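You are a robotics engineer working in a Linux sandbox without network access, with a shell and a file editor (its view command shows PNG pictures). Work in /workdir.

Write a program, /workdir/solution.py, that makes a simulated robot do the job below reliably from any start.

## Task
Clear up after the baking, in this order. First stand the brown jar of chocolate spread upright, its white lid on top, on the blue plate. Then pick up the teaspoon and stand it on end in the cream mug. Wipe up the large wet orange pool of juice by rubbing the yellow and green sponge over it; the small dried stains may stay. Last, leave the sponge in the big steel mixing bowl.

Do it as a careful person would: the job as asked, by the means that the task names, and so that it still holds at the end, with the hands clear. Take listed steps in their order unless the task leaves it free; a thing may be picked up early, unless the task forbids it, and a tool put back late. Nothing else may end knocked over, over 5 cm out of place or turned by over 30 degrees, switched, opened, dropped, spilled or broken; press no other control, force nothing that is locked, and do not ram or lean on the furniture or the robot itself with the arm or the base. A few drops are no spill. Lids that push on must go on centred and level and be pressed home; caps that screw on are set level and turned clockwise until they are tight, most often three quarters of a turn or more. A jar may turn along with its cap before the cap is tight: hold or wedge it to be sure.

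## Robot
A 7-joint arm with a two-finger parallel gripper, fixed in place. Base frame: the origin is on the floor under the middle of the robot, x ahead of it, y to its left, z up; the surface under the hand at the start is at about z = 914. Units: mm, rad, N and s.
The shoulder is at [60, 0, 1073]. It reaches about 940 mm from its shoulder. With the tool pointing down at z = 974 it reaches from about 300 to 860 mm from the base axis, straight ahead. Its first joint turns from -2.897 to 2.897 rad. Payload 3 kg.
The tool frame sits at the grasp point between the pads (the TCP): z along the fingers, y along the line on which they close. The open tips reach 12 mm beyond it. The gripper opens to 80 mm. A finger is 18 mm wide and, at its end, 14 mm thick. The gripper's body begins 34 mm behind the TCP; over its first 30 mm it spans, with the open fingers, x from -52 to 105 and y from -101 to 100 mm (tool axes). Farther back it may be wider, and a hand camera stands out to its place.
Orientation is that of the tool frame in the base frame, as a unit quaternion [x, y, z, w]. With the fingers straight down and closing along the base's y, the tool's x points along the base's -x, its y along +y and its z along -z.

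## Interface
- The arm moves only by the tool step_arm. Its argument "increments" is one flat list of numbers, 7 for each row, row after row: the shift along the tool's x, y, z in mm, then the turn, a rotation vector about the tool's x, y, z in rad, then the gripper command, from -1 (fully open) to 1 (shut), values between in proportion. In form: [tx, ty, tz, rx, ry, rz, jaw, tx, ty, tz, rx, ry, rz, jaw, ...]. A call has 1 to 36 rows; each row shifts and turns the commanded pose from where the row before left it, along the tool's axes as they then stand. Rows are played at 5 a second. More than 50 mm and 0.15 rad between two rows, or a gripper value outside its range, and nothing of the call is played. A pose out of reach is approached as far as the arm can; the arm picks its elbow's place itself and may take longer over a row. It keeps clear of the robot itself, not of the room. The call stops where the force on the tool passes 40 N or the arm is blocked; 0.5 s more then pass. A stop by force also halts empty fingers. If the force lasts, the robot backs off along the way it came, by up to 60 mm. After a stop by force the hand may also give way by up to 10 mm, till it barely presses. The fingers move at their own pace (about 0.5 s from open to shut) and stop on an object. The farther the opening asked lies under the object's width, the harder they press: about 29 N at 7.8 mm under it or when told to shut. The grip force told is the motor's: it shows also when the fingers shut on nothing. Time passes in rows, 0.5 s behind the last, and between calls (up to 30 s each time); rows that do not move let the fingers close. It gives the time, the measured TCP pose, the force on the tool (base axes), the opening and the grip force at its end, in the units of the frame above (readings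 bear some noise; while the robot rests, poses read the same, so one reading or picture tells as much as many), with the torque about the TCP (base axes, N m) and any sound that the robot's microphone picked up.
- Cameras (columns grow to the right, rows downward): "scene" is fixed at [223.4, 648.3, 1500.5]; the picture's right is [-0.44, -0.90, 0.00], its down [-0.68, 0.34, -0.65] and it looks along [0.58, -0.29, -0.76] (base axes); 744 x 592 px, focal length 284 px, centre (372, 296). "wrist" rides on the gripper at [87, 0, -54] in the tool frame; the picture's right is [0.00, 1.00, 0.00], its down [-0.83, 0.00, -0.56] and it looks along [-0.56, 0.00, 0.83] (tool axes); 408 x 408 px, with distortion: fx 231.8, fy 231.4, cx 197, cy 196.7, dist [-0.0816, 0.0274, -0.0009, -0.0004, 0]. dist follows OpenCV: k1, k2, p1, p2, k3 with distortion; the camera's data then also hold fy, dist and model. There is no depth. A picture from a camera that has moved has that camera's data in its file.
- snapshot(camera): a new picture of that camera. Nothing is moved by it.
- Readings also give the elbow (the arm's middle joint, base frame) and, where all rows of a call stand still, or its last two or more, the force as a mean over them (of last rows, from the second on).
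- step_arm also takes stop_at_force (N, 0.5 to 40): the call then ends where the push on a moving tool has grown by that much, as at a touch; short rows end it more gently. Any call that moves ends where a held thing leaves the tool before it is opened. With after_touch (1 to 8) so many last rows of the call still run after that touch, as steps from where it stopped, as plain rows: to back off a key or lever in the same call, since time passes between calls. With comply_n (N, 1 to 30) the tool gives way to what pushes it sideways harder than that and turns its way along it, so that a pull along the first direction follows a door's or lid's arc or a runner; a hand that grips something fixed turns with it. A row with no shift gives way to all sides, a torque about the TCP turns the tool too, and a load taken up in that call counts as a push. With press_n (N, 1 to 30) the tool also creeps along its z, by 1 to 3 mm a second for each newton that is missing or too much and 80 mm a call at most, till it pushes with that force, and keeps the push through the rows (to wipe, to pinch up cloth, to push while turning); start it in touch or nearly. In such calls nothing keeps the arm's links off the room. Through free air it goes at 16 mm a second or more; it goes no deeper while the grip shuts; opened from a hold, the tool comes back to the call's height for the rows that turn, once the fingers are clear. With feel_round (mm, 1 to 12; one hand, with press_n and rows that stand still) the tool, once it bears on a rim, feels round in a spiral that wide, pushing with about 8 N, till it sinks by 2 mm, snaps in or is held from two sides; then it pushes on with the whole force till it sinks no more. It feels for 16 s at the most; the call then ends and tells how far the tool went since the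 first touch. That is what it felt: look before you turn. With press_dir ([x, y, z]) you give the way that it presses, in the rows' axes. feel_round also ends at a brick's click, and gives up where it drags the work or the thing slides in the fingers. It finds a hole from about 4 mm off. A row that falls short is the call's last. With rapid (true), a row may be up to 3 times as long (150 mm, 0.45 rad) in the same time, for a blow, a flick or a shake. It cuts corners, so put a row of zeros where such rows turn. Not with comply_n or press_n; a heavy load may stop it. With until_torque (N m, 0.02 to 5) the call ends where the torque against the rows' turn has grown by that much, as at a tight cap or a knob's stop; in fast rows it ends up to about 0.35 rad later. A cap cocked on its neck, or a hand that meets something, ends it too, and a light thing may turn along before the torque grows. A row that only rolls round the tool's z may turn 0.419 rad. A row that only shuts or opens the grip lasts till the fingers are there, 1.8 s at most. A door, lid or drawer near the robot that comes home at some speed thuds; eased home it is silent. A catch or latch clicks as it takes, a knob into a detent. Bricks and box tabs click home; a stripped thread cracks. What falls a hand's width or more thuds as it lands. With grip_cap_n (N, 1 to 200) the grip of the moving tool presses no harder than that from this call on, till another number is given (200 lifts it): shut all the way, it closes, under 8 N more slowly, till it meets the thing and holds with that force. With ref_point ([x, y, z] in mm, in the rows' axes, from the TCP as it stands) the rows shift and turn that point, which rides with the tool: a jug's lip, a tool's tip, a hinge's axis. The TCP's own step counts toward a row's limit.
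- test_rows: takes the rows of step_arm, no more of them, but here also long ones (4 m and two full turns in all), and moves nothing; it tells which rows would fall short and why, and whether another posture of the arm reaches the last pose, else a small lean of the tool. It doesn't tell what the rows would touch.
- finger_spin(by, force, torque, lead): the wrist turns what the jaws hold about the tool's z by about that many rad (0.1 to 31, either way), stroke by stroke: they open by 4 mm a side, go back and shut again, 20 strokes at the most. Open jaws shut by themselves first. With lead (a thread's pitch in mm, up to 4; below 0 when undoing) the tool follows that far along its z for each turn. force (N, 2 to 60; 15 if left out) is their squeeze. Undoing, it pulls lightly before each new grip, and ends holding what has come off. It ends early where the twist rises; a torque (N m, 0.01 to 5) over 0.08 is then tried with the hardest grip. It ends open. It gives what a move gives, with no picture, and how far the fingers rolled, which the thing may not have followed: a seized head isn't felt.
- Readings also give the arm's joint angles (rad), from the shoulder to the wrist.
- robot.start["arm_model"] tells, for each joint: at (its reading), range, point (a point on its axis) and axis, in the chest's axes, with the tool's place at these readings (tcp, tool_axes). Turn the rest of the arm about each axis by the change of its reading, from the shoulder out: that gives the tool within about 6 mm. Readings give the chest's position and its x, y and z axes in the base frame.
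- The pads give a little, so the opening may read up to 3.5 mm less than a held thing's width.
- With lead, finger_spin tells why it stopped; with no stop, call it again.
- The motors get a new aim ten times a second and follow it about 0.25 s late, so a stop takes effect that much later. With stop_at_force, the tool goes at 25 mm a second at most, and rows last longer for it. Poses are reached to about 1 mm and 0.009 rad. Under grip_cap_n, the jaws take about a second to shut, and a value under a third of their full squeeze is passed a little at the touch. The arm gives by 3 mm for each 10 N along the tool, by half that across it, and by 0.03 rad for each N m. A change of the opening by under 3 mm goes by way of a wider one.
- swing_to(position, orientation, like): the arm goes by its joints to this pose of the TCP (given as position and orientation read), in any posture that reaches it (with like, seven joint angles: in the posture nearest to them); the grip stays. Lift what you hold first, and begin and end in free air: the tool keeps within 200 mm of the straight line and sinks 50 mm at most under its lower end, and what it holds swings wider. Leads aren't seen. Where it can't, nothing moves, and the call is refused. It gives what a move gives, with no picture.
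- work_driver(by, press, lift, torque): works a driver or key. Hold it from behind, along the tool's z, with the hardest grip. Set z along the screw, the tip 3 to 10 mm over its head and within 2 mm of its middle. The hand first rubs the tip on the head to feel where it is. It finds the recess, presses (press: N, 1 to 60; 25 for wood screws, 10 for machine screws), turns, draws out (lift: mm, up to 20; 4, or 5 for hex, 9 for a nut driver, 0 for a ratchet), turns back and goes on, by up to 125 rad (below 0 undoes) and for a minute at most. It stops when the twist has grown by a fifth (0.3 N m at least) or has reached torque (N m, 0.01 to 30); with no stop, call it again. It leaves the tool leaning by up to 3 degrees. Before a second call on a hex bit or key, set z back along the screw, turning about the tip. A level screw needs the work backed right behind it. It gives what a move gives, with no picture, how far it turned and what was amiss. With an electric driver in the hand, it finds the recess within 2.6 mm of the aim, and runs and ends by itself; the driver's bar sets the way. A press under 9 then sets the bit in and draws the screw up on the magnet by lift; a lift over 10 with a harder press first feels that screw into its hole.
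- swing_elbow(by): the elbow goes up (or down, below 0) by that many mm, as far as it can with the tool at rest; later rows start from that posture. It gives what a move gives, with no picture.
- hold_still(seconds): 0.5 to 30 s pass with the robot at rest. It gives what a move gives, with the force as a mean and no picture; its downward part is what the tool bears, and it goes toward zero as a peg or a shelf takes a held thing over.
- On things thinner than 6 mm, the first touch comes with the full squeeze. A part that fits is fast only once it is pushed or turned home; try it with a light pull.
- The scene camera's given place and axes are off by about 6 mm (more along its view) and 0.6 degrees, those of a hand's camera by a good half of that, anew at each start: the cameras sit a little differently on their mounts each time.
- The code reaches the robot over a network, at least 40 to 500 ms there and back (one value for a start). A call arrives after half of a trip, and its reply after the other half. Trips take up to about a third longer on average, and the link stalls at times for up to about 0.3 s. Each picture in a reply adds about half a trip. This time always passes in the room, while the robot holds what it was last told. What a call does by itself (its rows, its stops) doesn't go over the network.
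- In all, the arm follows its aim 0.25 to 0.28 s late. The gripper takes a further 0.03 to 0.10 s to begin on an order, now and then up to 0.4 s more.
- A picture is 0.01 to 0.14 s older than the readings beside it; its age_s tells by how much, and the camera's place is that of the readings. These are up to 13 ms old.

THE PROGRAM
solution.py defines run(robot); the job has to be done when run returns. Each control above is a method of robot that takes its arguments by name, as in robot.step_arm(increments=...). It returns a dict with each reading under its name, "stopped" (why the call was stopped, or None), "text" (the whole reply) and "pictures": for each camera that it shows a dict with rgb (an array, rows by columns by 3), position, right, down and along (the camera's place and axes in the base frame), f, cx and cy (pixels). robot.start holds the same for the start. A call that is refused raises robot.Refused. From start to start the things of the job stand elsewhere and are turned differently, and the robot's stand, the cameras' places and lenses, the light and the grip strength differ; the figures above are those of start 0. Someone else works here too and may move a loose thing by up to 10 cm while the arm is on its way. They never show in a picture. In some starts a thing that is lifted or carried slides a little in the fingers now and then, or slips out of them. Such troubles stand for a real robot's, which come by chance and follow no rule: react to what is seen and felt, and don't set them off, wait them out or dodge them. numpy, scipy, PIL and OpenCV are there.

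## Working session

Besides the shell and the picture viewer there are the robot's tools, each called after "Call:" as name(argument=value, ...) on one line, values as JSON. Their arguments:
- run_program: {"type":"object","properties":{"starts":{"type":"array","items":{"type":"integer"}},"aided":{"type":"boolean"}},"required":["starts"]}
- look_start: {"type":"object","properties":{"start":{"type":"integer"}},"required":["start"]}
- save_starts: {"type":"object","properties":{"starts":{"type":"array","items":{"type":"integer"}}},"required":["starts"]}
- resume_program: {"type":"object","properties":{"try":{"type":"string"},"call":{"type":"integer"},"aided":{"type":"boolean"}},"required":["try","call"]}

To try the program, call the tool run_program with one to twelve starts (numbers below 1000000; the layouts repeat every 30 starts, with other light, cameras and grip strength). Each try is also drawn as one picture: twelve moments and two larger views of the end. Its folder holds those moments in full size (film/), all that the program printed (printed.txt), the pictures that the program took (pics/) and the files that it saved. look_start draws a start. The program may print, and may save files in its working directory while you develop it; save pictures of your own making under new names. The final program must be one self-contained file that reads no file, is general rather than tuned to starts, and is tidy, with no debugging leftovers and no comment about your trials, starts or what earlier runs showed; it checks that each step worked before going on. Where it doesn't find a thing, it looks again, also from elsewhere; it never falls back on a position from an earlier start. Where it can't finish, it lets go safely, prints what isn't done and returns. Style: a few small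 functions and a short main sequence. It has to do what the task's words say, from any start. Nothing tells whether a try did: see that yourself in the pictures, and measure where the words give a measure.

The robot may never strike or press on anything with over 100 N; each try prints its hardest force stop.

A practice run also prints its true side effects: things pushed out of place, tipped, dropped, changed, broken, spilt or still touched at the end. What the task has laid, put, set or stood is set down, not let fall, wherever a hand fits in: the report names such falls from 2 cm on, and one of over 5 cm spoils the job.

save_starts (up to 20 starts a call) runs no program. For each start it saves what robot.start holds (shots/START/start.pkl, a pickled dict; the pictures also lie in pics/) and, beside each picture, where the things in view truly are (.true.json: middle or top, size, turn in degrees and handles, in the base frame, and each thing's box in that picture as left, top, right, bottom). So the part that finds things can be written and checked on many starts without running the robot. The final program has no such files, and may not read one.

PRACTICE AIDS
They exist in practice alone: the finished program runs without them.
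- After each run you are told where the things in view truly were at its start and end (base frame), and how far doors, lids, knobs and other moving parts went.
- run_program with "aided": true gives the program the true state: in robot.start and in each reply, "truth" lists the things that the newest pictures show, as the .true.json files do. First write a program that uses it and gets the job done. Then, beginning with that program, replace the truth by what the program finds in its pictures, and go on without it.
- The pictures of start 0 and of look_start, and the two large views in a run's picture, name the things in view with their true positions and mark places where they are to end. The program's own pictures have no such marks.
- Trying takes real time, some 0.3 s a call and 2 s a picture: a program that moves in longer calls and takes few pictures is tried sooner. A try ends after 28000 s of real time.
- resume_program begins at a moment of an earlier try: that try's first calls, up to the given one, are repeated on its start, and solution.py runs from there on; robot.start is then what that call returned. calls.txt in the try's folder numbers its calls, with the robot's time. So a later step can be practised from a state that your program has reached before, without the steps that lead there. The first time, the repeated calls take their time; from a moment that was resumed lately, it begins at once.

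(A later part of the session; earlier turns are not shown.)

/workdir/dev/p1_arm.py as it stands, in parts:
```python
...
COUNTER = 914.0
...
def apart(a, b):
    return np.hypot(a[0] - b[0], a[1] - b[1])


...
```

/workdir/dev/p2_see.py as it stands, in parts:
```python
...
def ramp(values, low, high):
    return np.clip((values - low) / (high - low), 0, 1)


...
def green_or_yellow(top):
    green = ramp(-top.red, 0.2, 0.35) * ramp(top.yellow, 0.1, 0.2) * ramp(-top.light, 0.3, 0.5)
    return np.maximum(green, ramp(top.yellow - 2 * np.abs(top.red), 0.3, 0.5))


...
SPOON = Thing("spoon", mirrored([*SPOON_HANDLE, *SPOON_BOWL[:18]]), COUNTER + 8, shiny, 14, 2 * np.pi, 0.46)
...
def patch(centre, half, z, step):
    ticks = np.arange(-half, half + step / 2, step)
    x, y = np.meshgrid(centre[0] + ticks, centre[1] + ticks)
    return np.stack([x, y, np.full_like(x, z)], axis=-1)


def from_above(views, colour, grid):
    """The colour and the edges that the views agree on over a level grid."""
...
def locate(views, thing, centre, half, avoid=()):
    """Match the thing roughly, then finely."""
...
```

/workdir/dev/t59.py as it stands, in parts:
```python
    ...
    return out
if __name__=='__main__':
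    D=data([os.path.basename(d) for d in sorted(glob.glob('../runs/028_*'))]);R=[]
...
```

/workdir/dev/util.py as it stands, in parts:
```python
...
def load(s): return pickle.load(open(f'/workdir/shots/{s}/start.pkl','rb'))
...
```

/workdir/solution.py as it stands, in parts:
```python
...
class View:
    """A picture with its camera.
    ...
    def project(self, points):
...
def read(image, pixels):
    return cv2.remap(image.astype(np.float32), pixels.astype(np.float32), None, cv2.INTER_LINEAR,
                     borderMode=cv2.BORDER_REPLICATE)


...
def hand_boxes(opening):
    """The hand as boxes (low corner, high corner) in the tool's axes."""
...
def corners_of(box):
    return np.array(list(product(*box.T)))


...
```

```bash
cd /workdir; cat dev/p4_job.py
```

```text
# ---------------------------------------------------------------- the job

SWEEP = ((380, 325, -0.22), (520, 315, -0.18), (450, 355, 0), (520, 315, 0.18), (380, 325, 0.22))  # reach, rise, turn
SEEN_FROM_AFAR = ("jar", "bowl", "plate", "sponge")


class Kitchen:
    """The arm, its cameras and what they have shown so far."""

    def __init__(self, robot):
        self.robot, self.arm = robot, Arm(robot)
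        self.mount = np.zeros(6)
        self.places, self.clutter, self.spots, self.border, self.pool = {}, None, None, None, None
        self.way_back, self.failed_grips, self.empty_mug, self.spoon_at_mug = None, [], None, False

    def look(self, *held):
        """A view from the hand; what is hidden by the fingers, or by boxes that they hold, is masked."""
        position, frame = self.arm.measured()
        in_front = [corners_of(box) @ frame.T + position for box in (*hand_boxes(self.arm.state["width"])[:5], *held)]
        return View(self.robot.snapshot(camera="wrist")["pictures"]["wrist"], self.mount, in_front)

    def sweep(self, outward, lean=-0.1):
        """Five views of the counter in one direction from the shoulder, and the middle of what they show."""
        views = []
        for reach, rise, turn in SWEEP:
            self.arm.travel(pose_at(SHOULDER + reach * heading(outward + turn), COUNTER + rise, None, lean))
            views.append(self.look())
        return views, SHOULDER + (600 - 400 * lean) * heading(outward)

    def see(self, thing, views, near, half=140):
        """The thing's place if the views show it near the point, else None."""
        place, score = locate(views, thing, near, half, self.lookalikes(thing))
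        if score < thing.least:
            return None
        self.places[thing.name] = place
        return place

    def lookalikes(self, thing):
        """The places of what could be mistaken for the thing."""
        return [self.places["jar"]] if thing.name == "mug" else []

    def guesses(self, thing):
        """Where the thing may be: where it was, then where the scene camera and sweeps of the hand show it."""
        tried, outward = self.lookalikes(thing), bearing(self.arm.pose)
        if thing.name in self.places:
            yield self.places[thing.name]
        directions = sorted((-0.9, -0.3, 0.3, 0.9, 1.5), key=lambda direction: abs(direction - outward))
        for direction, lean in product([np.clip(outward, -1.2, 1.55), *directions[1:]], (None, -0.1, 0.35)):
            if lean is not None:
                views, centre = self.sweep(direction, lean)
                place, score = locate(views, thing, centre, 400, tried)
            elif thing.name in SEEN_FROM_AFAR:
                view = View(self.robot.snapshot(camera="scene")["pictures"]["scene"])
                place, score = locate([view], thing, SHOULDER + [300, 0, 0], 800, tried)
            else:
                continue
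            if score > 0.85 * thing.least:
                tried.append(place)
                yield place

    def find(self, thing, aside=0.0):
        """Look down on the thing; gives its place and that view."""
        for guess in self.guesses(thing):
            for _ in range(2):
                self.arm.travel(overlook(guess, aside))
                view = self.look()
                place = self.see(thing, [view], guess, 75)
                if place is None:
                    break
                if apart(place, guess) < 50:
                    return place, view
                guess = place
        raise Trouble(f"the {thing.name} is nowhere to be seen")

    def inspect_mug(self):
        """The scores of all handles that might stick out of the mug, in looks from three sides."""
        return np.array([handle_scores(*self.find(MUG, aside)) for aside in (100, -100, 0)])

    def survey(self):
        """Look over the work place, for the things and for the clutter between them."""
        sponge = self.find(SPONGE)[0]
        views, centre = self.sweep(bearing(0.65 * sponge + 0.35 * self.places.get("bowl", sponge)))
        for thing in (SPOON, MUG, POOL):
            self.see(thing._replace(least=0.85 * thing.least), views, centre, 400)
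        for thing in (POOL, BOWL, MUG):
            if thing.name not in self.places or thing is MUG:
                self.find(thing)
        if self.empty_mug is None:
            self.empty_mug = self.inspect_mug().clip(0)
        points = standing_points(views, centre)
        known = sponge_gaps(sponge, points) < np.where(points[:, 2] > SPONGE.z + 4, 12, 34)
        for name, radius in (("mug", MUG_RADIUS + 24), ("bowl", BOWL_RADIUS + 24)):
            known |= apart(points.T, self.places[name]) < radius
        self.clutter = points[~known]
        self.spots, self.border = bare_counter(views, centre, self.places.get("spoon"))

    def obstacles(self, for_spoon, handle=MUG_HANDLE):
        """Points on all that the hand must keep clear of, in its work with the spoon or else with the sponge.

        The mug's handle is taken to stand out to every side, this far from the mug's middle.
        """
        places = self.places
        points = [self.clutter, wall(places["bowl"], BOWL_RADIUS + 1, BOWL_RIM, 55),
                  wall(places["plate"], PLATE_RADIUS, PLATE_RIM), wall(places["jar"], LID_RADIUS + 5, JAR.z + 2),
                  wall(places["mug"], MUG_RADIUS, MUG_RIM), wall(places["mug"], handle, MUG_RIM - 15)]
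        if for_spoon:
            points += [wall(end, 35, SPONGE.z) for end in placed([[-17, 0, 0], [17, 0, 0]], places["sponge"])]
        else:
            points.append(wall(places["mug"], MUG_RADIUS + 18, MUG_RIM + 45, 0))
        return np.vstack(points)

    def reach_for(self, thing, place, grips):
        """Come down to just over the thing by the best grip that has not failed before, and give that grip.

        The hand looks twice on its way whether the thing still lies there.
        """
        arm = self.arm
        if not grips:
            raise Trouble(f"there is no room to grip the {thing.name}")
        grip = min(grips, key=lambda grip: sum(alike(grip.way[-1], pose) for pose in self.failed_grips))
        self.failed_grips.append(grip.way[-1])
        arm.grip(grip.opening)
        arm.travel(grip.way[0])
        seen, score = locate([self.look()], thing, place, 60)
        if score < 0.75 * thing.least or apart(seen, place) > 15 or abs(np.sin(seen[2] - place[2])) > 0.15:
            raise Trouble(f"the {thing.name} is not where it was")
        across = heading(place[2] + np.pi / 2)
        way = [shifted(pose, (seen - place) @ across * across) for pose in grip.way]
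        self.way_back = way[::-1]
        if any(arm.feel(pose, 6) for pose in way[1:-1]):
            raise Trouble(f"the hand met something over the {thing.name}")
        if match([self.look()], thing, seen, 8, seen[2] + np.array([-0.05, 0, 0.05]), 1.5)[1] < 0.45 * thing.least:
            raise Trouble(f"the {thing.name} is no longer under the hand")
        return grip._replace(way=way)

    def lift(self):
        """Lift what has just been gripped."""
        self.failed_grips = self.failed_grips[:-1]
        self.arm.retrace(self.way_back)

    def rub(self, lanes, z, points):
        """Come down on the first point of the lanes, to a touch at about this height, and press along them."""
        arm = self.arm
        start = pose_at(lanes[0], z + 70, roomiest_yaw(lanes, z, arm.state["width"], points)[1])
        arm.travel(start)
        if arm.feel(shifted(start, -55 * UP), 5) or not arm.feel(shifted(start, -88 * UP), 4, 3):
            raise Trouble("the touch did not come at the expected height")
        corners = [np.r_[lane[:2], arm.pose[2:]] for lane in lanes]
        rubbed = arm.follow([pose for a, b in zip(corners, corners[1:]) for pose in line(a, b, 15)], press_n=6)
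        arm.move(shifted(arm.pose, 60 * UP), step=20)
        if not rubbed:
            raise Trouble("the rubbing was broken off")

    def drag(self, lane, z, opening, points):
        """Set the empty fingertips on a thing's back and slide it along the lane."""
        self.way_back = None
        self.arm.grip(opening)
        self.rub(lane, z, points)

    def let_go(self):
        """Put what the hand holds back where it was taken, and get the hand clear."""
        arm = self.arm
        if arm.holds():
            if apart(arm.pose, self.way_back[0]) > 10 or arm.pose[2] > self.way_back[-1][2]:
                arm.travel(self.way_back[-1])
            any(arm.feel(pose, 4) for pose in self.way_back[::-1] if pose[2] < arm.pose[2])
            arm.release(max(SPOON_OPENING, 4 * arm.state["width"]))
        else:
            arm.release(max(30, arm.state["width"]))
        if self.way_back and apart(arm.pose, self.way_back[0]) < 60:
            arm.retrace(self.way_back)


def grip_jar(kitchen):
    """Take the jar by its lid. The looks from three sides also show how the hand's camera sits."""
    arm, views = kitchen.arm, []
    arm.grip(80)
    place, view = kitchen.find(JAR)
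    kitchen.see(BOWL, [view], place)
    for rise, twist in ((170, 0.0), (120, 1.5), (80, np.pi)):
        arm.move(pose_at(place, JAR.z + rise, bearing(place) + np.pi + twist))
        views.append(kitchen.look())
    lid, mount, agreed = fit_lid(views, np.r_[place[:2], JAR.z], kitchen.mount, 1.0)
    if agreed > 0.6:
        kitchen.mount = mount
        arm.move(jar_pose(lid, lid[2] + 45))
        lid, _, agreed = fit_lid([kitchen.look()], lid, mount, 0.01)
    if agreed <= 0.6:
        raise Trouble("the jar's lid did not show clearly")
    kitchen.way_back = [jar_pose(lid, z) for z in (lid[2] - JAR_GRIP, lid[2] + 30, TRAVEL_Z + 3)]
    arm.move(jar_pose(lid, lid[2] + 24))
    if arm.feel(kitchen.way_back[0], 8):
        raise Trouble("a finger met the jar's lid")
    if not 66 < arm.grip(0) < 78:
        raise Trouble("the fingers did not get the jar's lid")
    arm.retrace(kitchen.way_back)


def carry_jar(kitchen, plate, standing):
    """Bring the jar to just over the middle of the plate, following the plate if it has been moved."""
    arm = kitchen.arm
    for _ in range(4):
        arm.move(*arc(arm.pose, jar_pose(plate, arm.pose[2]), 30), jar_pose(plate, standing + 60), step=30)
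        seen = kitchen.see(PLATE, [kitchen.look()], plate)
        if seen is not None and apart(seen, plate) < 20:
            arm.move(jar_pose(seen, standing + 25), step=20)
            seen = kitchen.see(PLATE, [kitchen.look()], plate)
            if seen is not None and apart(seen, arm.pose) < 12:
                return
        arm.move(jar_pose(arm.pose, TRAVEL_Z + 3))
        if seen is None:
            break
        plate = seen
    raise Trouble("the plate is not seen under the jar")


def stand_jar_on_plate(kitchen):
    arm, standing = kitchen.arm, PLATE_FLOOR + JAR_HEIGHT - JAR_GRIP
    plate = kitchen.find(PLATE)[0]
    grip_jar(kitchen)
    carry_jar(kitchen, plate, standing)
    spot = arm.pose
    if not arm.feel(jar_pose(spot, standing - 10), 4, 3) or not arm.holds():
        raise Trouble("the jar did not touch down on the plate")
    arm.grip(80)
    arm.move(shifted(arm.pose, 50 * UP), shifted(arm.pose, 140 * UP - 50 * heading(bearing(spot))))
    views = [kitchen.look()]
    jar, plate = (kitchen.see(thing, views, spot) for thing in (JAR, PLATE))
    if jar is None or plate is None or apart(jar, plate) > 25:
        raise Trouble("the jar is not seen in the middle of the plate")


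def held_spoon(arm, views, tip, axis):
    """The spoon's tip and axis in the tool's axes, as the views show them."""
    sides = (0,) if arm.state["width"] > 4.2 else (1, -1)
    tip, axis, score = max((fit_held_spoon(views, *arm.measured(), tip, axis, side) for side in sides),
                           key=lambda fit: fit[2])
    if score < 0.38:
        raise Trouble("the spoon does not lie well in the fingers")
    return tip, axis


def grip_spoon(kitchen):
    """Pick the spoon up; gives the grip, and whether it can stand the spoon in the mug."""
    arm = kitchen.arm
    spoon, view = kitchen.find(SPOON)
    del kitchen.places["spoon"]
    kitchen.see(SPONGE, [view], kitchen.places["sponge"])
    mug, sponge, points = kitchen.places["mug"], kitchen.places["sponge"], kitchen.obstacles(True)
    direct = grips_to_stand(spoon, mug, points)
    grips = direct or grips_to_shift(spoon, mug, points)
    if not grips:
        points = kitchen.obstacles(True, MUG_RADIUS)
        grips = grips_to_shift(spoon, mug, points)
    if not grips or sponge_gaps(sponge, placed(SPOON_LINE, spoon)).min() < 2:
        kitchen.drag(lane_to_free_spoon(spoon, sponge, kitchen.spots, kitchen.border, points), COUNTER + 22, 0, points)
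        raise Trouble("the spoon first had to be drawn out of a tight place or off the sponge")
    grip = kitchen.reach_for(SPOON, spoon, grips)
    if not arm.touch_down(grip.way[-1]):
        raise Trouble("the fingertips did not touch down beside the spoon")
    for opening in np.arange(grip.opening - 10, 10, -10):
        arm.grip(opening)
    if not 1 < arm.grip(0, grip_cap_n=22) < 11 or arm.state["grasp_force"] < 7:
        arm.release(grip.opening)
        raise Trouble("the fingers did not get the spoon's handle")
    kitchen.spoon_at_mug = False
    kitchen.lift()
    return grip, bool(direct)


def shift_spoon(kitchen, grip):
    """Lay the spoon down where there is room for a better grip."""
    arm = kitchen.arm
    way = way_to_lay_spoon(grip, kitchen.spots, kitchen.border, kitchen.places["mug"], kitchen.obstacles(True))
    arm.travel(way[0])
    spot = kitchen.places["spoon"] = way[-1][:3] + axes(way[-1]) @ (grip.tip - grip.axis * SPOON_LENGTH / 2)
    if not any(arm.feel(pose, 6) for pose in way[1:-1]) and not arm.feel(shifted(way[-1], -5 * UP), 3, 1.5):
        kitchen.spots = kitchen.spots[apart(kitchen.spots.T, spot) > 60]
        arm.retrace(way[::-1])
        raise Trouble("the spoon did not touch down on the counter")
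    arm.release(SPOON_OPENING)
    arm.retrace(way[::-1])


def lower_spoon(kitchen, tip, axis):
    """Lower the spoon's tip to the floor of the mug; False if the mug or the spoon was not where expected."""
    arm = kitchen.arm
    mug, view = kitchen.find(MUG, 100)
    tip, axis = held_spoon(arm, [view], tip, axis)
    kitchen.spoon_at_mug = True
    for _ in range(3):
        merit, (over, pose) = spoon_stands(mug, tip, axis, kitchen.obstacles(True, MUG_RADIUS))[0]
        if merit < -8:
            raise Trouble("there is no room to stand the spoon in the mug")
        arm.move(shifted(over, 30 * UP - 30 * heading(bearing(mug))))
        views = [kitchen.look()]
        arm.move(over)
        planned, (tip, axis) = tip, held_spoon(arm, views + [kitchen.look()], tip, axis)
        if np.linalg.norm(tip - planned) < 8:
            break
    if not arm.feel((over + pose) / 2, 2.5):
        seen = match([kitchen.look()], MUG._replace(depth=0), mug, 12, [0.0], 1.5)[1] > 0.55 * MUG.least
        if seen and arm.feel(shifted(pose, -20 * UP), 2.5, 3) and arm.holds() and arm.pose[2] < pose[2] + 18:
            return True
    arm.move(over, step=20)
    return False


def spoon_in_mug(kitchen):
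    """Whether the spoon was last had at the mug, and a handle shows there that the empty mug did not have."""
    return kitchen.spoon_at_mug and (kitchen.inspect_mug() - kitchen.empty_mug).max(axis=2).mean(axis=0).max() > 0.45


def stand_spoon_in_mug(kitchen):
    arm = kitchen.arm
    if spoon_in_mug(kitchen):
        return
    kitchen.survey()
    for _ in range(3):
        grip, direct = grip_spoon(kitchen)
        if direct:
            break
        shift_spoon(kitchen, grip)
    else:
        raise Trouble("no grip was found from which the spoon can be stood up")
    if not any(lower_spoon(kitchen, grip.tip, grip.axis) for _ in range(3)):
        raise Trouble("the spoon did not go into the mug")
    arm.grip(30)
    arm.move(shifted(arm.pose, -70 * axes(arm.pose)[:, 2]), step=15)
    arm.move(shifted(arm.pose, 60 * UP))
    if not spoon_in_mug(kitchen):
        raise Trouble("the spoon's handle is not seen over the mug")


def hold_sponge(kitchen):
    """Pick the sponge up; from a tight place the fingertips first draw it out by its back."""
    arm = kitchen.arm
    if arm.holds():
        return
    for _ in range(3):
        sponge, points = kitchen.find(SPONGE)[0], kitchen.obstacles(False)
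        grips = sponge_grips(sponge, points)
        if grips and grips[0].room >= ENOUGH_ROOM:
            break
        kitchen.places["sponge"] = sponge + sponge_shift(sponge, kitchen.places["pool"], points)
        kitchen.drag(np.linspace(sponge, kitchen.places["sponge"], 4), SPONGE.z + 10, 16, points)
    grip = kitchen.reach_for(SPONGE, sponge, grips)
    arm.feel(grip.way[-1], 5)
    arm.grip(0, grip_cap_n=11)
    kitchen.lift()
    if not arm.holds():
        raise Trouble("the fingers did not get the sponge")


def wipe_pool(kitchen):
    arm = kitchen.arm
    if kitchen.pool is None:
        place, view = kitchen.find(POOL)
        spots = wet_spots(view, place)
        if len(spots) < 500:
            raise Trouble("the pool's outline did not show clearly")
        kitchen.pool = spots
    hold_sponge(kitchen)
    for crosswise in (False, True):
        kitchen.rub(wiping_lanes(kitchen.pool, crosswise), COUNTER + 20, kitchen.obstacles(False))
    centre = kitchen.pool.mean(axis=0)
    arm.travel(overlook(centre + 50 * heading(bearing(centre))))
    grid = patch(centre, 100, COUNTER, 2.0)
    around = cKDTree(kitchen.pool).query(grid)[0] < 15
    if 4 * np.sum(around & (from_above([kitchen.look(1.35 * SPONGE_BOX)], orange, grid)[0] > 0.5)) > 60:
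        raise Trouble("some juice is left")


def leave_sponge_in_bowl(kitchen):
    arm = kitchen.arm
    hold_sponge(kitchen)
    bowl = kitchen.find(BOWL)[0]
    arm.move(pose_at(bowl, BOWL_RIM + 110))
    if match([kitchen.look()], BOWL, bowl, 12, [0.0], 2.0)[1] < 0.8 * BOWL.least:
        raise Trouble("the bowl is not where it was")
    arm.move(pose_at(bowl, BOWL_RIM + 20))
    if not arm.feel(pose_at(bowl, BOWL_FLOOR + 12), 4, 4) or arm.pose[2] > BOWL_FLOOR + 45:
        arm.move(pose_at(bowl, BOWL_RIM + 60))
        raise Trouble("the sponge did not touch down on the bowl's floor")
    arm.grip(80)
    arm.move(pose_at(bowl, BOWL_RIM + 20), overlook(bowl), step=25)
    if kitchen.see(SPONGE._replace(z=BOWL_FLOOR + SPONGE_HEIGHT, least=0.35), [kitchen.look()], bowl, 60) is None:
        raise Trouble("the sponge is not seen in the bowl")


def persist(kitchen, step, tries=15):
    """Try the step till it works; after each failed try the hand lets go and gets clear."""
    for _ in range(tries):
        try:
            step(kitchen)
            return True
        except (Trouble, kitchen.robot.Refused) as trouble:
            print(f"{step.__name__}: {trouble}")
        with suppress(Trouble, kitchen.robot.Refused):
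            kitchen.let_go()
    return False


def run(robot):
    kitchen = Kitchen(robot)
    steps = [stand_jar_on_plate, stand_spoon_in_mug, wipe_pool, leave_sponge_in_bowl]
    while steps and persist(kitchen, steps[0]):
        steps.pop(0)
    print("Not done: " + ", ".join(step.__name__.replace("_", " ") for step in steps) if steps else "All done.")
```

```bash
cd /workdir; cat dev/harness.py dev/ed1.py; cat dev/mkdrop.py; ls runs 2>/dev/null | tail -5; ls
```

```text
# ---- development harness (not part of the final program)
import pickle,sys,traceback
np.set_printoptions(suppress=True,precision=2)
_job=run;_F=None
def note(*a): print('   #',*a,file=_F,flush=True)
def _who(n):
    fr=sys._getframe(n);who=[]
    while fr and len(who)<6 and fr.f_code.co_name not in('persist','run','<module>'):
        if fr.f_code.co_name not in('call','follow','<genexpr>','wrapped'): who.append(fr.f_code.co_name)
        fr=fr.f_back
    return who
class Spy:
    def __init__(s,robot): s.r=robot;s.start=robot.start;s.Refused=robot.Refused;s.n=0;s.T={};s.pics=[];s.state=robot.start;s.upd(robot.start)
    def upd(s,r):
        for x in r.get('truth',[]):
            if x['name']=='side plate' and 'side plate' in s.T and apart(x['centre'],s.T['side plate']['centre'])>150: continue
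            s.T[x['name']]=x
    def __getattr__(s,name):
        def call(**k):
            s.n+=1;who=_who(1)
            try: r=getattr(s.r,name)(**k)
            except Exception as e: print(s.n,name,'REFUSED',e,'@',*who,file=_F,flush=True);raise
            s.upd(r)
            if 'position' in r:
                s.state={a:b for a,b in r.items() if a not in('truth','pictures')}
                extra=[l[:110] for l in r['text'].split('\n') if l.split(':')[0] not in('time','position','orientation','ft_force','mean force','wrist_torque','width','grasp_force','joint angles','elbow','chest position','chest axes',"joints allow a turn about the tool's z of")]
                extra=[l for l in extra if not l.startswith('stops so far')];extra=['TOUCH' if 'as much as was asked' in l else l for l in extra]
                print(s.n,name[:5],r['time'],[round(x) for x in r['position']],'F',r['ft_force'],'w',r['width'],r['grasp_force'],'q',[round(x,1) for x in r['joint angles']],*extra,'@',*who,file=_F,flush=True)
            else:
                print(s.n,name,k.get('camera',''),r['text'][:90] if name=='test_rows' else '','@',*who,file=_F,flush=True)
                for c,p in r['pictures'].items(): s.pics.append((f'{s.n} '+' '.join(who),p,dict(s.T),s.state))
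            return r
        return call
def _wrap(name,show):
    f=globals()[name]
    def wrapped(*a,**k):
        r=f(*a,**k);t=show(a,r)
        if t: note(name,t)
        return r
    globals()[name]=wrapped
def _err(n,p):
    t=_K[-1].robot.T.get({'jar':'lid','bowl':'steel mixing bowl','plate':'side plate','spoon':'teaspoon'}.get(n,n))
    if not t: return ''
    c=np.array(t['centre'])
    if n=='mug': d=(np.array(t['handles'][0])-c)*[1,1,0];c=c-19*d/np.linalg.norm(d)
    return f'err {apart(c,p):.0f}'
_wrap('locate',lambda a,r:f'{a[1].name} n={len(a[0])} {r[0]} score {r[1]:.2f} {_err(a[1].name,r[0])}')
_wrap('match',lambda a,r:None if 'locate' in _who(3)[:1] else f'{a[1].name} off {r[0][:2]-a[2][:2]} score {r[1]:.2f}')
_wrap('fit_lid',lambda a,r:f'{r[0]} {r[1][:3]} agreed {r[2]:.2f}')
_wrap('fit_held_spoon',lambda a,r:f'side {a[5]} tip {r[0]} was {a[3]} true {_tip(a[1],a[2])} score {r[2]:.2f}')
def _tip(p,R):
    t=_K[-1].robot.T.get('teaspoon')
    if t: c=np.array(t['centre']);d=c-t['handles'][0];return R.T@(c+70*d/np.linalg.norm(d)-p)
_wrap('grips_to_stand',lambda a,r:None if 'way_to_lay_spoon' in _who(3)[:1] else f'{len(r)} {(r[0].way[-1],int(r[0].room),r[0].opening) if r else ""}')
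_wrap('grips_to_shift',lambda a,r:f'{len(r)} {(r[0].way[-1],int(r[0].room),r[0].opening) if r else ""}')
_wrap('sponge_grips',lambda a,r:None if 'merit' in _who(3)[:1] else f'{len(r)} {(r[0].way[-1],int(r[0].room)) if r else ""}')
_wrap('spoon_stands',lambda a,r:None if 'grips_to_stand' in _who(3)[:1] else f'merit {r[0][0]:.1f} {r[0][1][1]}')
_wrap('way_to_lay_spoon',lambda a,r:f'{r[-1]}')
_wrap('lane_to_free_spoon',lambda a,r:f'{r[0]} {r[-1]} {roomiest_yaw(r,COUNTER+20,0,a[4])}')
_wrap('sponge_shift',lambda a,r:f'{r}')
_wrap('wet_spots',lambda a,r:f'area {4*len(r)}')
_K=[]
_insp=Kitchen.inspect_mug
def _inspect(s):
    r=_insp(s)
    if s.empty_mug is not None:
        d=(r-s.empty_mug).max(axis=2);i=d.mean(axis=0).argmax();note(f'HANDLE {d.mean(axis=0).max():.2f} views {d[:,i]} single {d.max(axis=1)} z {s.robot.T["teaspoon"]["centre"][2] if s.robot.T else 0}')
    return r
Kitchen.inspect_mug=_inspect
_init=Kitchen.__init__
def _kinit(s,r): _init(s,r);_K.append(s)
Kitchen.__init__=_kinit
_tinit=Trouble.__init__
def _ti(s,*a): _tinit(s,*a);note('TROUBLE',*a)
Trouble.__init__=_ti
def run(robot):
    global _F
    _F=open('spy.txt','w');robot=Spy(robot)
    try: _job(robot)
    except Exception: print(traceback.format_exc()[-700:])
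    finally:
        k=_K[-1];print('t',robot.state['time'],'calls',robot.n)
        pickle.dump(dict(pics=[(t,{**p,'rgb':cv2.imencode('.png',p['rgb'])[1]},T,s) for t,p,T,s in robot.pics],mount=k.mount,places=k.places,clutter=k.clutter,pool=k.pool),open('log.pkl','wb'))
import re
def sub(f,a,b,n=1):
    s=open(f).read();assert s.count(a)>=1,(f,a);assert n!=1 or s.count(a)==1,(f,a,s.count(a));open(f,'w').write(s.replace(a,b))
def func(f,name,new,indent=''):
    s=open(f).read()
    m=re.search(r'^%sdef %s\(.*?(?=^\n*(?:%s)(?:def |class |# ---|[A-Z_]+ = )|\Z)'%(indent,name,(indent+'|') if indent else ''),s,re.S|re.M);assert m,name
    old=m.group(0);tail=old[len(old.rstrip('\n')):]
    open(f,'w').write(s[:m.start()]+(new.strip('\n')+tail if new else '')+s[m.end():])
import pickle,cv2,glob,numpy as np,sys
out={}
for f in sorted(glob.glob('/workdir/runs/042_start*/log.pkl')):
    s=int(f.split('start')[1][:3]);L=pickle.load(open(f,'rb'));txt=open(f.replace('log.pkl','spy.txt')).read().split('\n')
    i=[k for k,l in enumerate(txt) if 'dropped for the test' in l]
    if not i: continue
    n=int([l for l in txt[:i[0]] if l[:1].isdigit()][-1].split()[0])
    P=[x for x in L['pics'] if int(x[0].split()[0])>n]
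    if s in(391,370): P=P[:100]
    else: P=P[:45]
    out[s]=dict(pics=P,mount=L['mount'],places=L['places'],clutter=L['clutter'])
    print(s,n,len(P),P[1][2]['teaspoon'],'|',' '.join(f"{k}:{t.split()[2]}" for k,(t,*_) in enumerate(P[:16])))
pickle.dump(out,open('drops.pkl','wb'))
042_start385
042_start386
042_start390
042_start391
042_start398
__pycache__
dev
pics
runs
shots
solution.py
start0
```

```bash
cd /workdir; rm -f runs/042_start*/log.pkl; cd dev; cat > d1.py <<'E'
import pickle,cv2,numpy as np,sys
sys.path.insert(0,'..')
from solution import *
D=pickle.load(open('drops.pkl','rb'))
tiles=[]
for s,d in D.items():
    row=[]
    for i in (0,3,2):
        t,p,T,st=d['pics'][i];p=dict(p);p['rgb']=cv2.imdecode(p['rgb'],1)
        v=View(p,d['mount']);sp=d['pics'][3][2]['teaspoon'];c=v.project(np.array(sp['centre'])).round().astype(int)
        im=np.pad(p['rgb'],((100,100),(100,100),(0,0)))[c[1]+40:c[1]+160,c[0]+40:c[0]+160]
        if im.shape[:2]!=(120,120): im=np.zeros((120,120,3),np.uint8)
        im=cv2.resize(im,None,fx=2,fy=2,interpolation=cv2.INTER_CUBIC);cv2.putText(im,f'{s}:{i}',(3,14),0,.5,(255,0,0),1);row.append(im)
    tiles.append(np.hstack(row));print(s,sp['centre'],sp.get('handles'),sp.get('size'))
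if len(tiles)%2: tiles.append(0*tiles[0])
cv2.imwrite('m.png',np.vstack([np.hstack(tiles[i:i+2]) for i in range(0,len(tiles),2)])[...,::-1])
E
python3 d1.py
```

```text
370 [245.0, 573.0, 943.0] [[262.0, 579.0, 950.0]] [140.0, 29.0, 14.0]
374 [690.0, 101.0, 951.0] [[698.0, 118.0, 950.0]] [140.0, 29.0, 14.0]
377 [664.0, 76.0, 942.0] [[649.0, 85.0, 949.0]] [140.0, 29.0, 14.0]
381 [377.0, 590.0, 951.0] [[359.0, 594.0, 950.0]] [140.0, 29.0, 14.0]
385 [684.0, -317.0, 929.0] [[696.0, -332.0, 928.0]] [140.0, 29.0, 14.0]
391 [348.0, 552.0, 947.0] [[365.0, 554.0, 956.0]] [140.0, 29.0, 14.0]
398 [633.0, -163.0, 933.0] [[646.0, -148.0, 935.0]] [140.0, 29.0, 14.0]
```

View /workdir/dev/m.png

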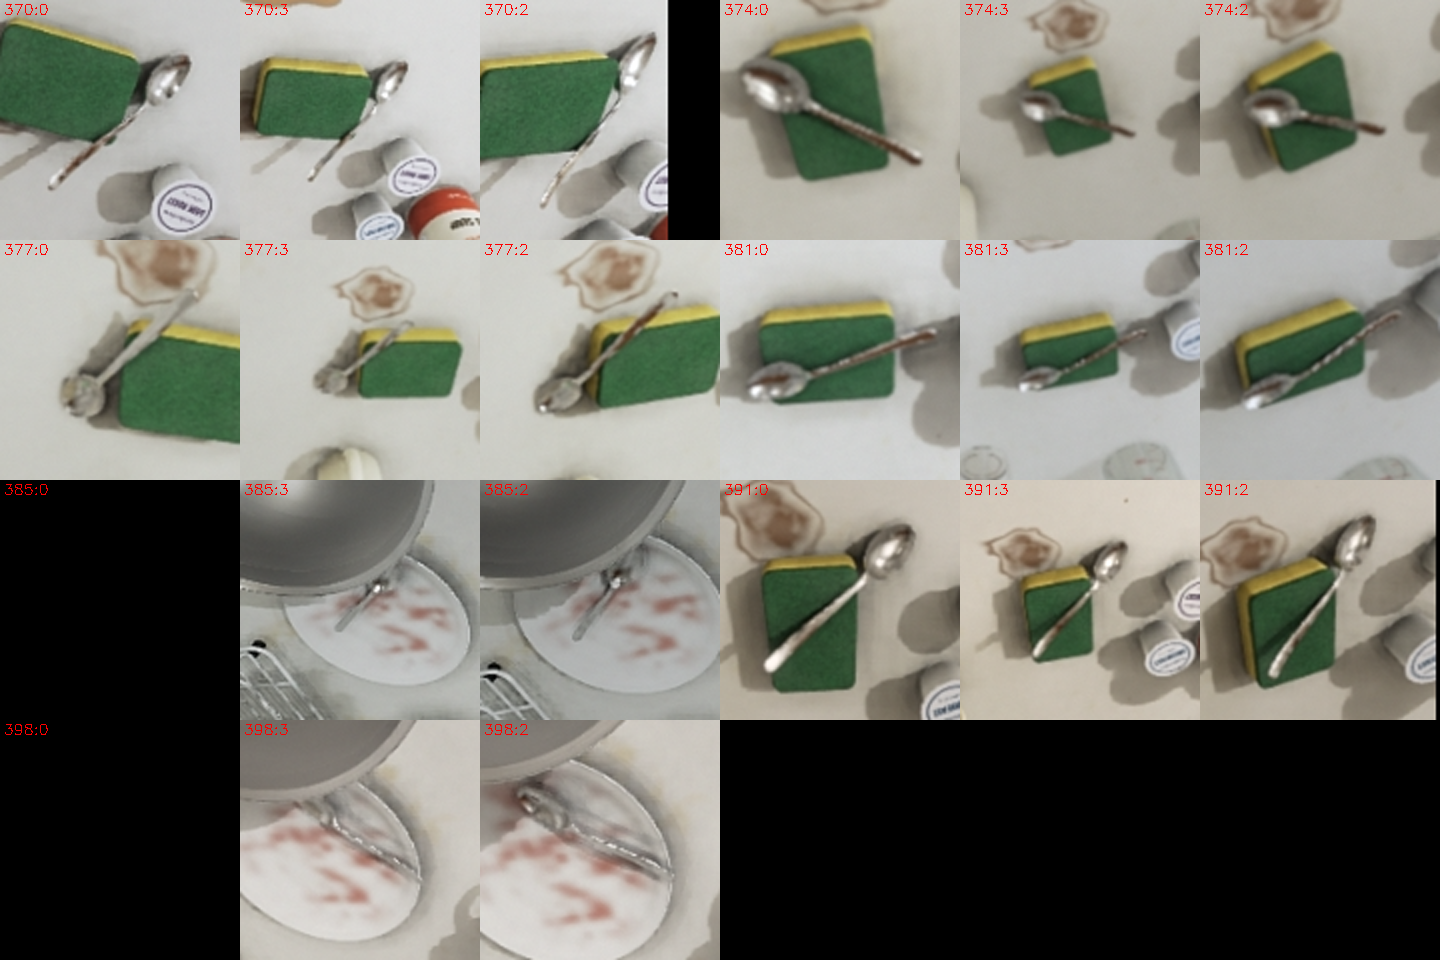

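```bash
cd /workdir/dev; cat mkset.py | head -30; ls -la set.pkl; ls ../runs/*/log.pkl | wc -l; ls ../runs/*/log.pkl | cut -d/ -f3 | cut -c1-3 | uniq -c | tr '\n' ' '; nproc; free -g | head -2
```

```text
# compact set of high wrist views from the logs
import glob,pickle,numpy as np,sys
S=[]
for d in sorted(sum([glob.glob(f'/workdir/runs/{p}_*') for p in sys.argv[1:]],[])):
    try: L=pickle.load(open(d+'/log.pkl','rb'))
    except Exception: continue
    n=0;seen=set()
    for t,p,T,s in L['pics']:
        if 'dist' not in p or 'position' not in s or s['position'][2]<1150: continue
        key=(tuple(np.round(np.array(s['position'])/40)),round(s['width']/10),t.split()[-1])
        if key in seen: continue
        seen.add(key);n+=1
        if n>42: break
        S.append((d.split('/')[-1],t,p,T,s,L['mount']))
pickle.dump(S,open('set.pkl','wb'));print(len(S))
-rw-r--r-- 1 agent agent 189167703 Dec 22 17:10 set.pkl
193
      1 004       1 005      10 006       2 008       8 009      12 010       7 011      12 013      12 014       7 015      12 016      12 023      12 024      12 025      12 026       8 027      12 028      12 030       1 031       1 032       1 033      12 034       2 036      12 040 2
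               total        used        free      shared  buff/cache   available
Mem:               3           0           3           0           0           3
```

```bash
cd /workdir/dev
cat > d2.py <<'E'
import glob,pickle,numpy as np,cv2
S=[]
for d in sorted(sum([glob.glob(f'/workdir/runs/{p}_*') for p in ('030','034','040')],[])):
    try: L=pickle.load(open(d+'/log.pkl','rb'))
    except Exception: continue
    P=L['pics'];idx=[i for i,x in enumerate(P) if 'sweep survey' in x[0]]
    for k in range(0,min(len(idx),15),5):
        ii=idx[k:k+5];j=[i for i,x in enumerate(P) if i>ii[-1] and 'find grip_spoon' in x[0] and 'sweep' not in x[0]]
        if not j or 'teaspoon' not in P[j[0]][2]: continue
        S.append(dict(name=d.split('/')[-1][-3:]+f'.{k//5}',pics=[P[i] for i in ii+j[:1]],mount=L['mount']))
D=pickle.load(open('drops.pkl','rb'))
S=[dict(name=f'D{s}',pics=d['pics'][1:6]+d['pics'][:1],mount=d['mount']) for s,d in D.items()]+S
pickle.dump(S,open('sv.pkl','wb'));print(len(S))
E
python3 d2.py
cat > dl.py <<'E'
import pickle,cv2,numpy as np,sys,time
for f in('p1_arm','p2_see','p3_plan','p4_job'): exec(open(f'/workdir/dev/{f}.py').read())
np.set_printoptions(suppress=True,precision=2,linewidth=200)
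def mkview(x,mount):
    t,p,T,st=x;p=dict(p)
    if p['rgb'].ndim<3: p['rgb']=cv2.imdecode(p['rgb'],1)
    R=Rotation.from_quat(st['orientation']).as_matrix()
    return View(p,mount,[corners_of(b)@R.T+st['position'] for b in hand_boxes(st['width'])[:5]])
def true_spoon(T):
    t=T['teaspoon'];c=np.array(t['centre']);d=c-t['handles'][0]
    return np.array([c[0],c[1],np.arctan2(d[1],d[0]),c[2],np.arctan2(-d[2],np.hypot(*d[:2]))])
E
cat > d3.py <<'E'
from dl import *
S=pickle.load(open('sv.pkl','rb'))
for s in S:
    t=true_spoon(s['pics'][4][2]);print(s['name'],t[3:],end=' | ')
E
python3 d3.py
```

```text
53
D370 [943.     0.37] | D374 [951.    -0.05] | D377 [942.     0.38] | D381 [951.    -0.05] | D385 [929.    -0.05] | D391 [947.     0.48] | D398 [933.    0.1] | 358.0 [921.  -0.] | 363.0 [921.  -0.] | 365.0 [921.  -0.] | 366.0 [921.  -0.] | 367.0 [921.  -0.] | 368.0 [921.  -0.] | 369.0 [921.  -0.] | 370.0 [921.  -0.] | 371.0 [921.  -0.] | 372.0 [921.  -0.] | 373.0 [921.  -0.] | 374.0 [921.  -0.] | 375.0 [921.  -0.] | 376.0 [921.  -0.] | 377.0 [921.  -0.] | 378.0 [921.  -0.] | 378.1 [921.  -0.] | 379.0 [921.  -0.] | 380.0 [921.  -0.] | 380.1 [921.  -0.] | 380.2 [921.  -0.] | 381.0 [921.  -0.] | 381.1 [921.  -0.] | 382.0 [921.  -0.] | 382.1 [921.  -0.] | 382.2 [921.  -0.] | 383.0 [921.  -0.] | 384.0 [921.  -0.] | 384.1 [921.  -0.] | 385.0 [921.  -0.] | 385.1 [921.  -0.] | 386.0 [921.  -0.] | 370.0 [921.  -0.] | 371.0 [921.  -0.] | 374.0 [921.  -0.] | 377.0 [921.  -0.] | 381.0 [921.  -0.] | 387.0 [921.  -0.] | 387.1 [921.  -0.] | 388.0 [921.  -0.] | 390.0 [921.  -0.] | 391.0 [921.  -0.] | 397.0 [921.  -0.] | 397.1 [921.  -0.] | 398.0 [921.  -0.] | 403.0 [921.  -0.] | 
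```

```bash
cd /workdir/dev; cat > d4.py <<'E'
from dl import *
S=pickle.load(open('sv.pkl','rb'))
def dense(o,n=48):
    o=np.r_[o,o[:1]];s=np.r_[0,np.cumsum(np.linalg.norm(np.diff(o,axis=0),axis=1))];t=np.linspace(0,s[-1],n,endpoint=False)
    return np.stack([np.interp(t,s,o[:,k]) for k in range(3)],1)
OUT=dense(SPOON.outline)
def volume(views,centre,half,step=2.5,dz=6):
    levels=COUNTER+np.arange(0,78,dz);b=int(75/step)
    grids=np.array([patch(centre,(half//step+b)*step,z,step) for z in levels])
    E=np.array([from_above(views,bright,g)[1] for g in grids]).astype(np.complex64);Er,Ei=E.real.copy(),E.imag.copy()
    n=E.shape[1]-2*b;best=np.full((n,n),-1.);arg=np.zeros((n,n,3))
    for yaw,tilt in product(np.arange(0,6.28,0.08),(0,.2,.4,-.2,-.4)):
        o=Rotation.from_euler('ZY',[yaw,tilt]).apply(OUT);a=(np.roll(o,-1,0)-np.roll(o,1,0))[:,:2]@[1,1j];w=-a/np.conj(a)
        low=o[:,2].min();c=np.round((o-[0,0,low])/[step,step,dz]).astype(int);K=(7 if tilt==0 else 3)
        sc=np.zeros((K,n,n),np.float32)
        for (i,j,k),ww in zip(c,w):
            sl=np.s_[k:k+K,b+j:b+j+n,b+i:b+i+n];sc+=np.float32(ww.real)*Er[sl]+np.float32(ww.imag)*Ei[sl]
        sc/=len(o);m=sc.max(0);up=m>best;best[up]=m[up];arg[up]=np.c_[np.full(up.sum(),yaw),levels[sc.argmax(0)[up]]-low,np.full(up.sum(),tilt)]
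    return grids[0,b:-b,b:-b],best,arg
if __name__=='__main__':
  for s in S[:int(sys.argv[1])]:
    V=[mkview(x,s['mount']) for x in s['pics'][:5]];t=true_spoon(s['pics'][4][2]);t0=time.time()
    c=np.array(s['pics'][4][2]['sponge']['centre'])*.5+.5*np.r_[t[:2],0]
    g,best,arg=volume(V,c,300);near=apart(np.moveaxis(g,-1,0),t)<15;far=apart(np.moveaxis(g,-1,0),t)>70
    i=np.unravel_index((best*near).argmax(),best.shape);j=np.unravel_index((best*far).argmax(),best.shape)
    print(s['name'],f'true {best[i]:.2f}',np.r_[g[i][:2],arg[i]]-t,f'false {best[j]:.2f}',g[j][:2],arg[j],f'{time.time()-t0:.0f}s')
E
python3 d4.py 12
```

```text
D370 true 0.47 [ 4.5   5.5   6.4  -3.57 -0.17] false 0.55 [272.  493.5] [  5.52 919.     0.  ] 4s
D374 true 0.54 [-3.5  -2.    6.33  4.    0.05] false 0.48 [804.  -73.5] [  5.76 946.85   0.4 ] 4s
D377 true 0.56 [-1.5   0.    6.22 -1.15  0.02] false 0.52 [707.5 151. ] [  1.68 937.     0.  ] 4s
D381 true 0.48 [-10.5  -10.5    5.98 -32.     0.05] false 0.45 [241.5 644.5] [  4.64 945.86  -0.4 ] 4s
D385 true 0.40 [  9.    -1.5   -0.09 -10.     0.05] false 0.58 [620.5  11.5] [  5.84 940.85   0.4 ] 4s
D391 true 0.64 [  2.5    9.5    6.38 -19.57  -0.28] false 0.55 [418.  541.5] [  1.04 940.85   0.4 ] 4s
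D398 true 0.25 [  8.   -10.     6.52  -5.57   0.1 ] false 0.53 [726.   69.5] [  4.32 919.     0.  ] 4s
358.0 true 0.64 [ 4.5  -3.5  -0.07 -2.    0.  ] false 0.65 [352. 590.] [  0.8  940.85   0.4 ] 4s
363.0 true 0.61 [-2.   0.5  6.3  4.   0. ] false 0.53 [814.5  47. ] [  1.36 933.43   0.2 ] 4s
365.0 true 0.75 [-0.5   1.    6.28  4.    0.  ] false 0.52 [423.  427.5] [  4.32 945.86  -0.4 ] 4s
366.0 true 0.70 [-1. -1.  0.  4.  0.] false 0.54 [753.5  14. ] [  4.48 943.     0.  ] 4s
367.0 true 0.49 [-0.5   0.5   0.01 -2.    0.  ] false 0.53 [386. 553.] [  2.8 937.    0. ] 4s
```

```bash
cd /workdir/dev; cat > d5.py <<'E'
from dl import *
S=pickle.load(open('sv.pkl','rb'))
def shiny2(top):
    size=2*int(30/top.step)+1;sponge=green_or_yellow(top)
    level=np.clip(160+100*top.light,0,255)
    ground=cv2.medianBlur((level+sponge*(250-level)).astype(np.uint8),size).astype(np.float32)
    tint = ramp(top.red, -0.15, -0.08) * ramp(-top.yellow, -0.4, -0.25)
    return ramp(np.abs(level - ground), 5, 25) * ramp(ground, 95, 115) * tint
def shiny3(top):
    size=2*int(30/top.step)+1;sponge=green_or_yellow(top)
    level=np.clip(160+100*top.light,0,255)
    ground=cv2.medianBlur((level+sponge*(160-level)).astype(np.uint8),size).astype(np.float32)
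    tint = ramp(top.red, -0.15, -0.08) * ramp(-top.yellow, -0.4, -0.25)
    k=int(16/top.step)|1;on=cv2.morphologyEx(sponge,cv2.MORPH_CLOSE,np.ones((k,k)))
    return np.maximum(on,ramp(np.abs(level - ground), 5, 25) * ramp(ground, 95, 115)) * tint
if __name__=='__main__':
  rows=[]
  for s in S[:5]+S[5:6]:
    v=mkview(s['pics'][5],s['mount']);t=true_spoon(s['pics'][4][2]);row=[]
    if s['name'] in('D385','D398'): continue
    g=patch(t,100,t[3],1.5);row.append(read(v.picture['rgb'],v.project(g)).astype(np.uint8))
    out=[]
    for c in(shiny,shiny2,shiny3):
        row.append(np.repeat((255*from_above([v],c,g)[0]).astype(np.uint8)[...,None],3,2))
        for z in(8,30):
            p,sc=locate([v],SPOON._replace(colour=c,z=COUNTER+z),t,100);out.append(f'{sc:.2f} {apart(p,t):3.0f} {np.sin((p[2]-t[2])/2)*2:5.2f}')
    print(s['name'],' | '.join(out));rows.append(np.hstack(row))
  cv2.imwrite('m.png',cv2.resize(np.vstack(rows),None,fx=1.5,fy=1.5)[...,::-1])
E
python3 d5.py
```

```text
D370 0.54  10 -0.09 | 0.53   8 -0.09 | 0.59  10 -0.09 | 0.57   8 -0.09 | 0.59  10 -0.09 | 0.57   8 -0.09
D374 0.42  31 -0.29 | 0.43  21 -0.20 | 0.69  15 -0.03 | 0.68   3 -0.03 | 0.69  15 -0.03 | 0.68   3 -0.03
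D377 0.36   9  2.00 | 0.35  24  2.00 | 0.41   8  0.11 | 0.46  19  0.11 | 0.42   8  0.11 | 0.46  19  0.11
D381 0.37  59  0.43 | 0.39  35  0.09 | 0.58  20 -0.01 | 0.58   7 -0.04 | 0.56  20 -0.01 | 0.57   7 -0.04
D391 0.52  10 -0.17 | 0.50   5 -0.17 | 0.66  11 -0.17 | 0.64   6 -0.17 | 0.67  11 -0.17 | 0.65   6 -0.17
```

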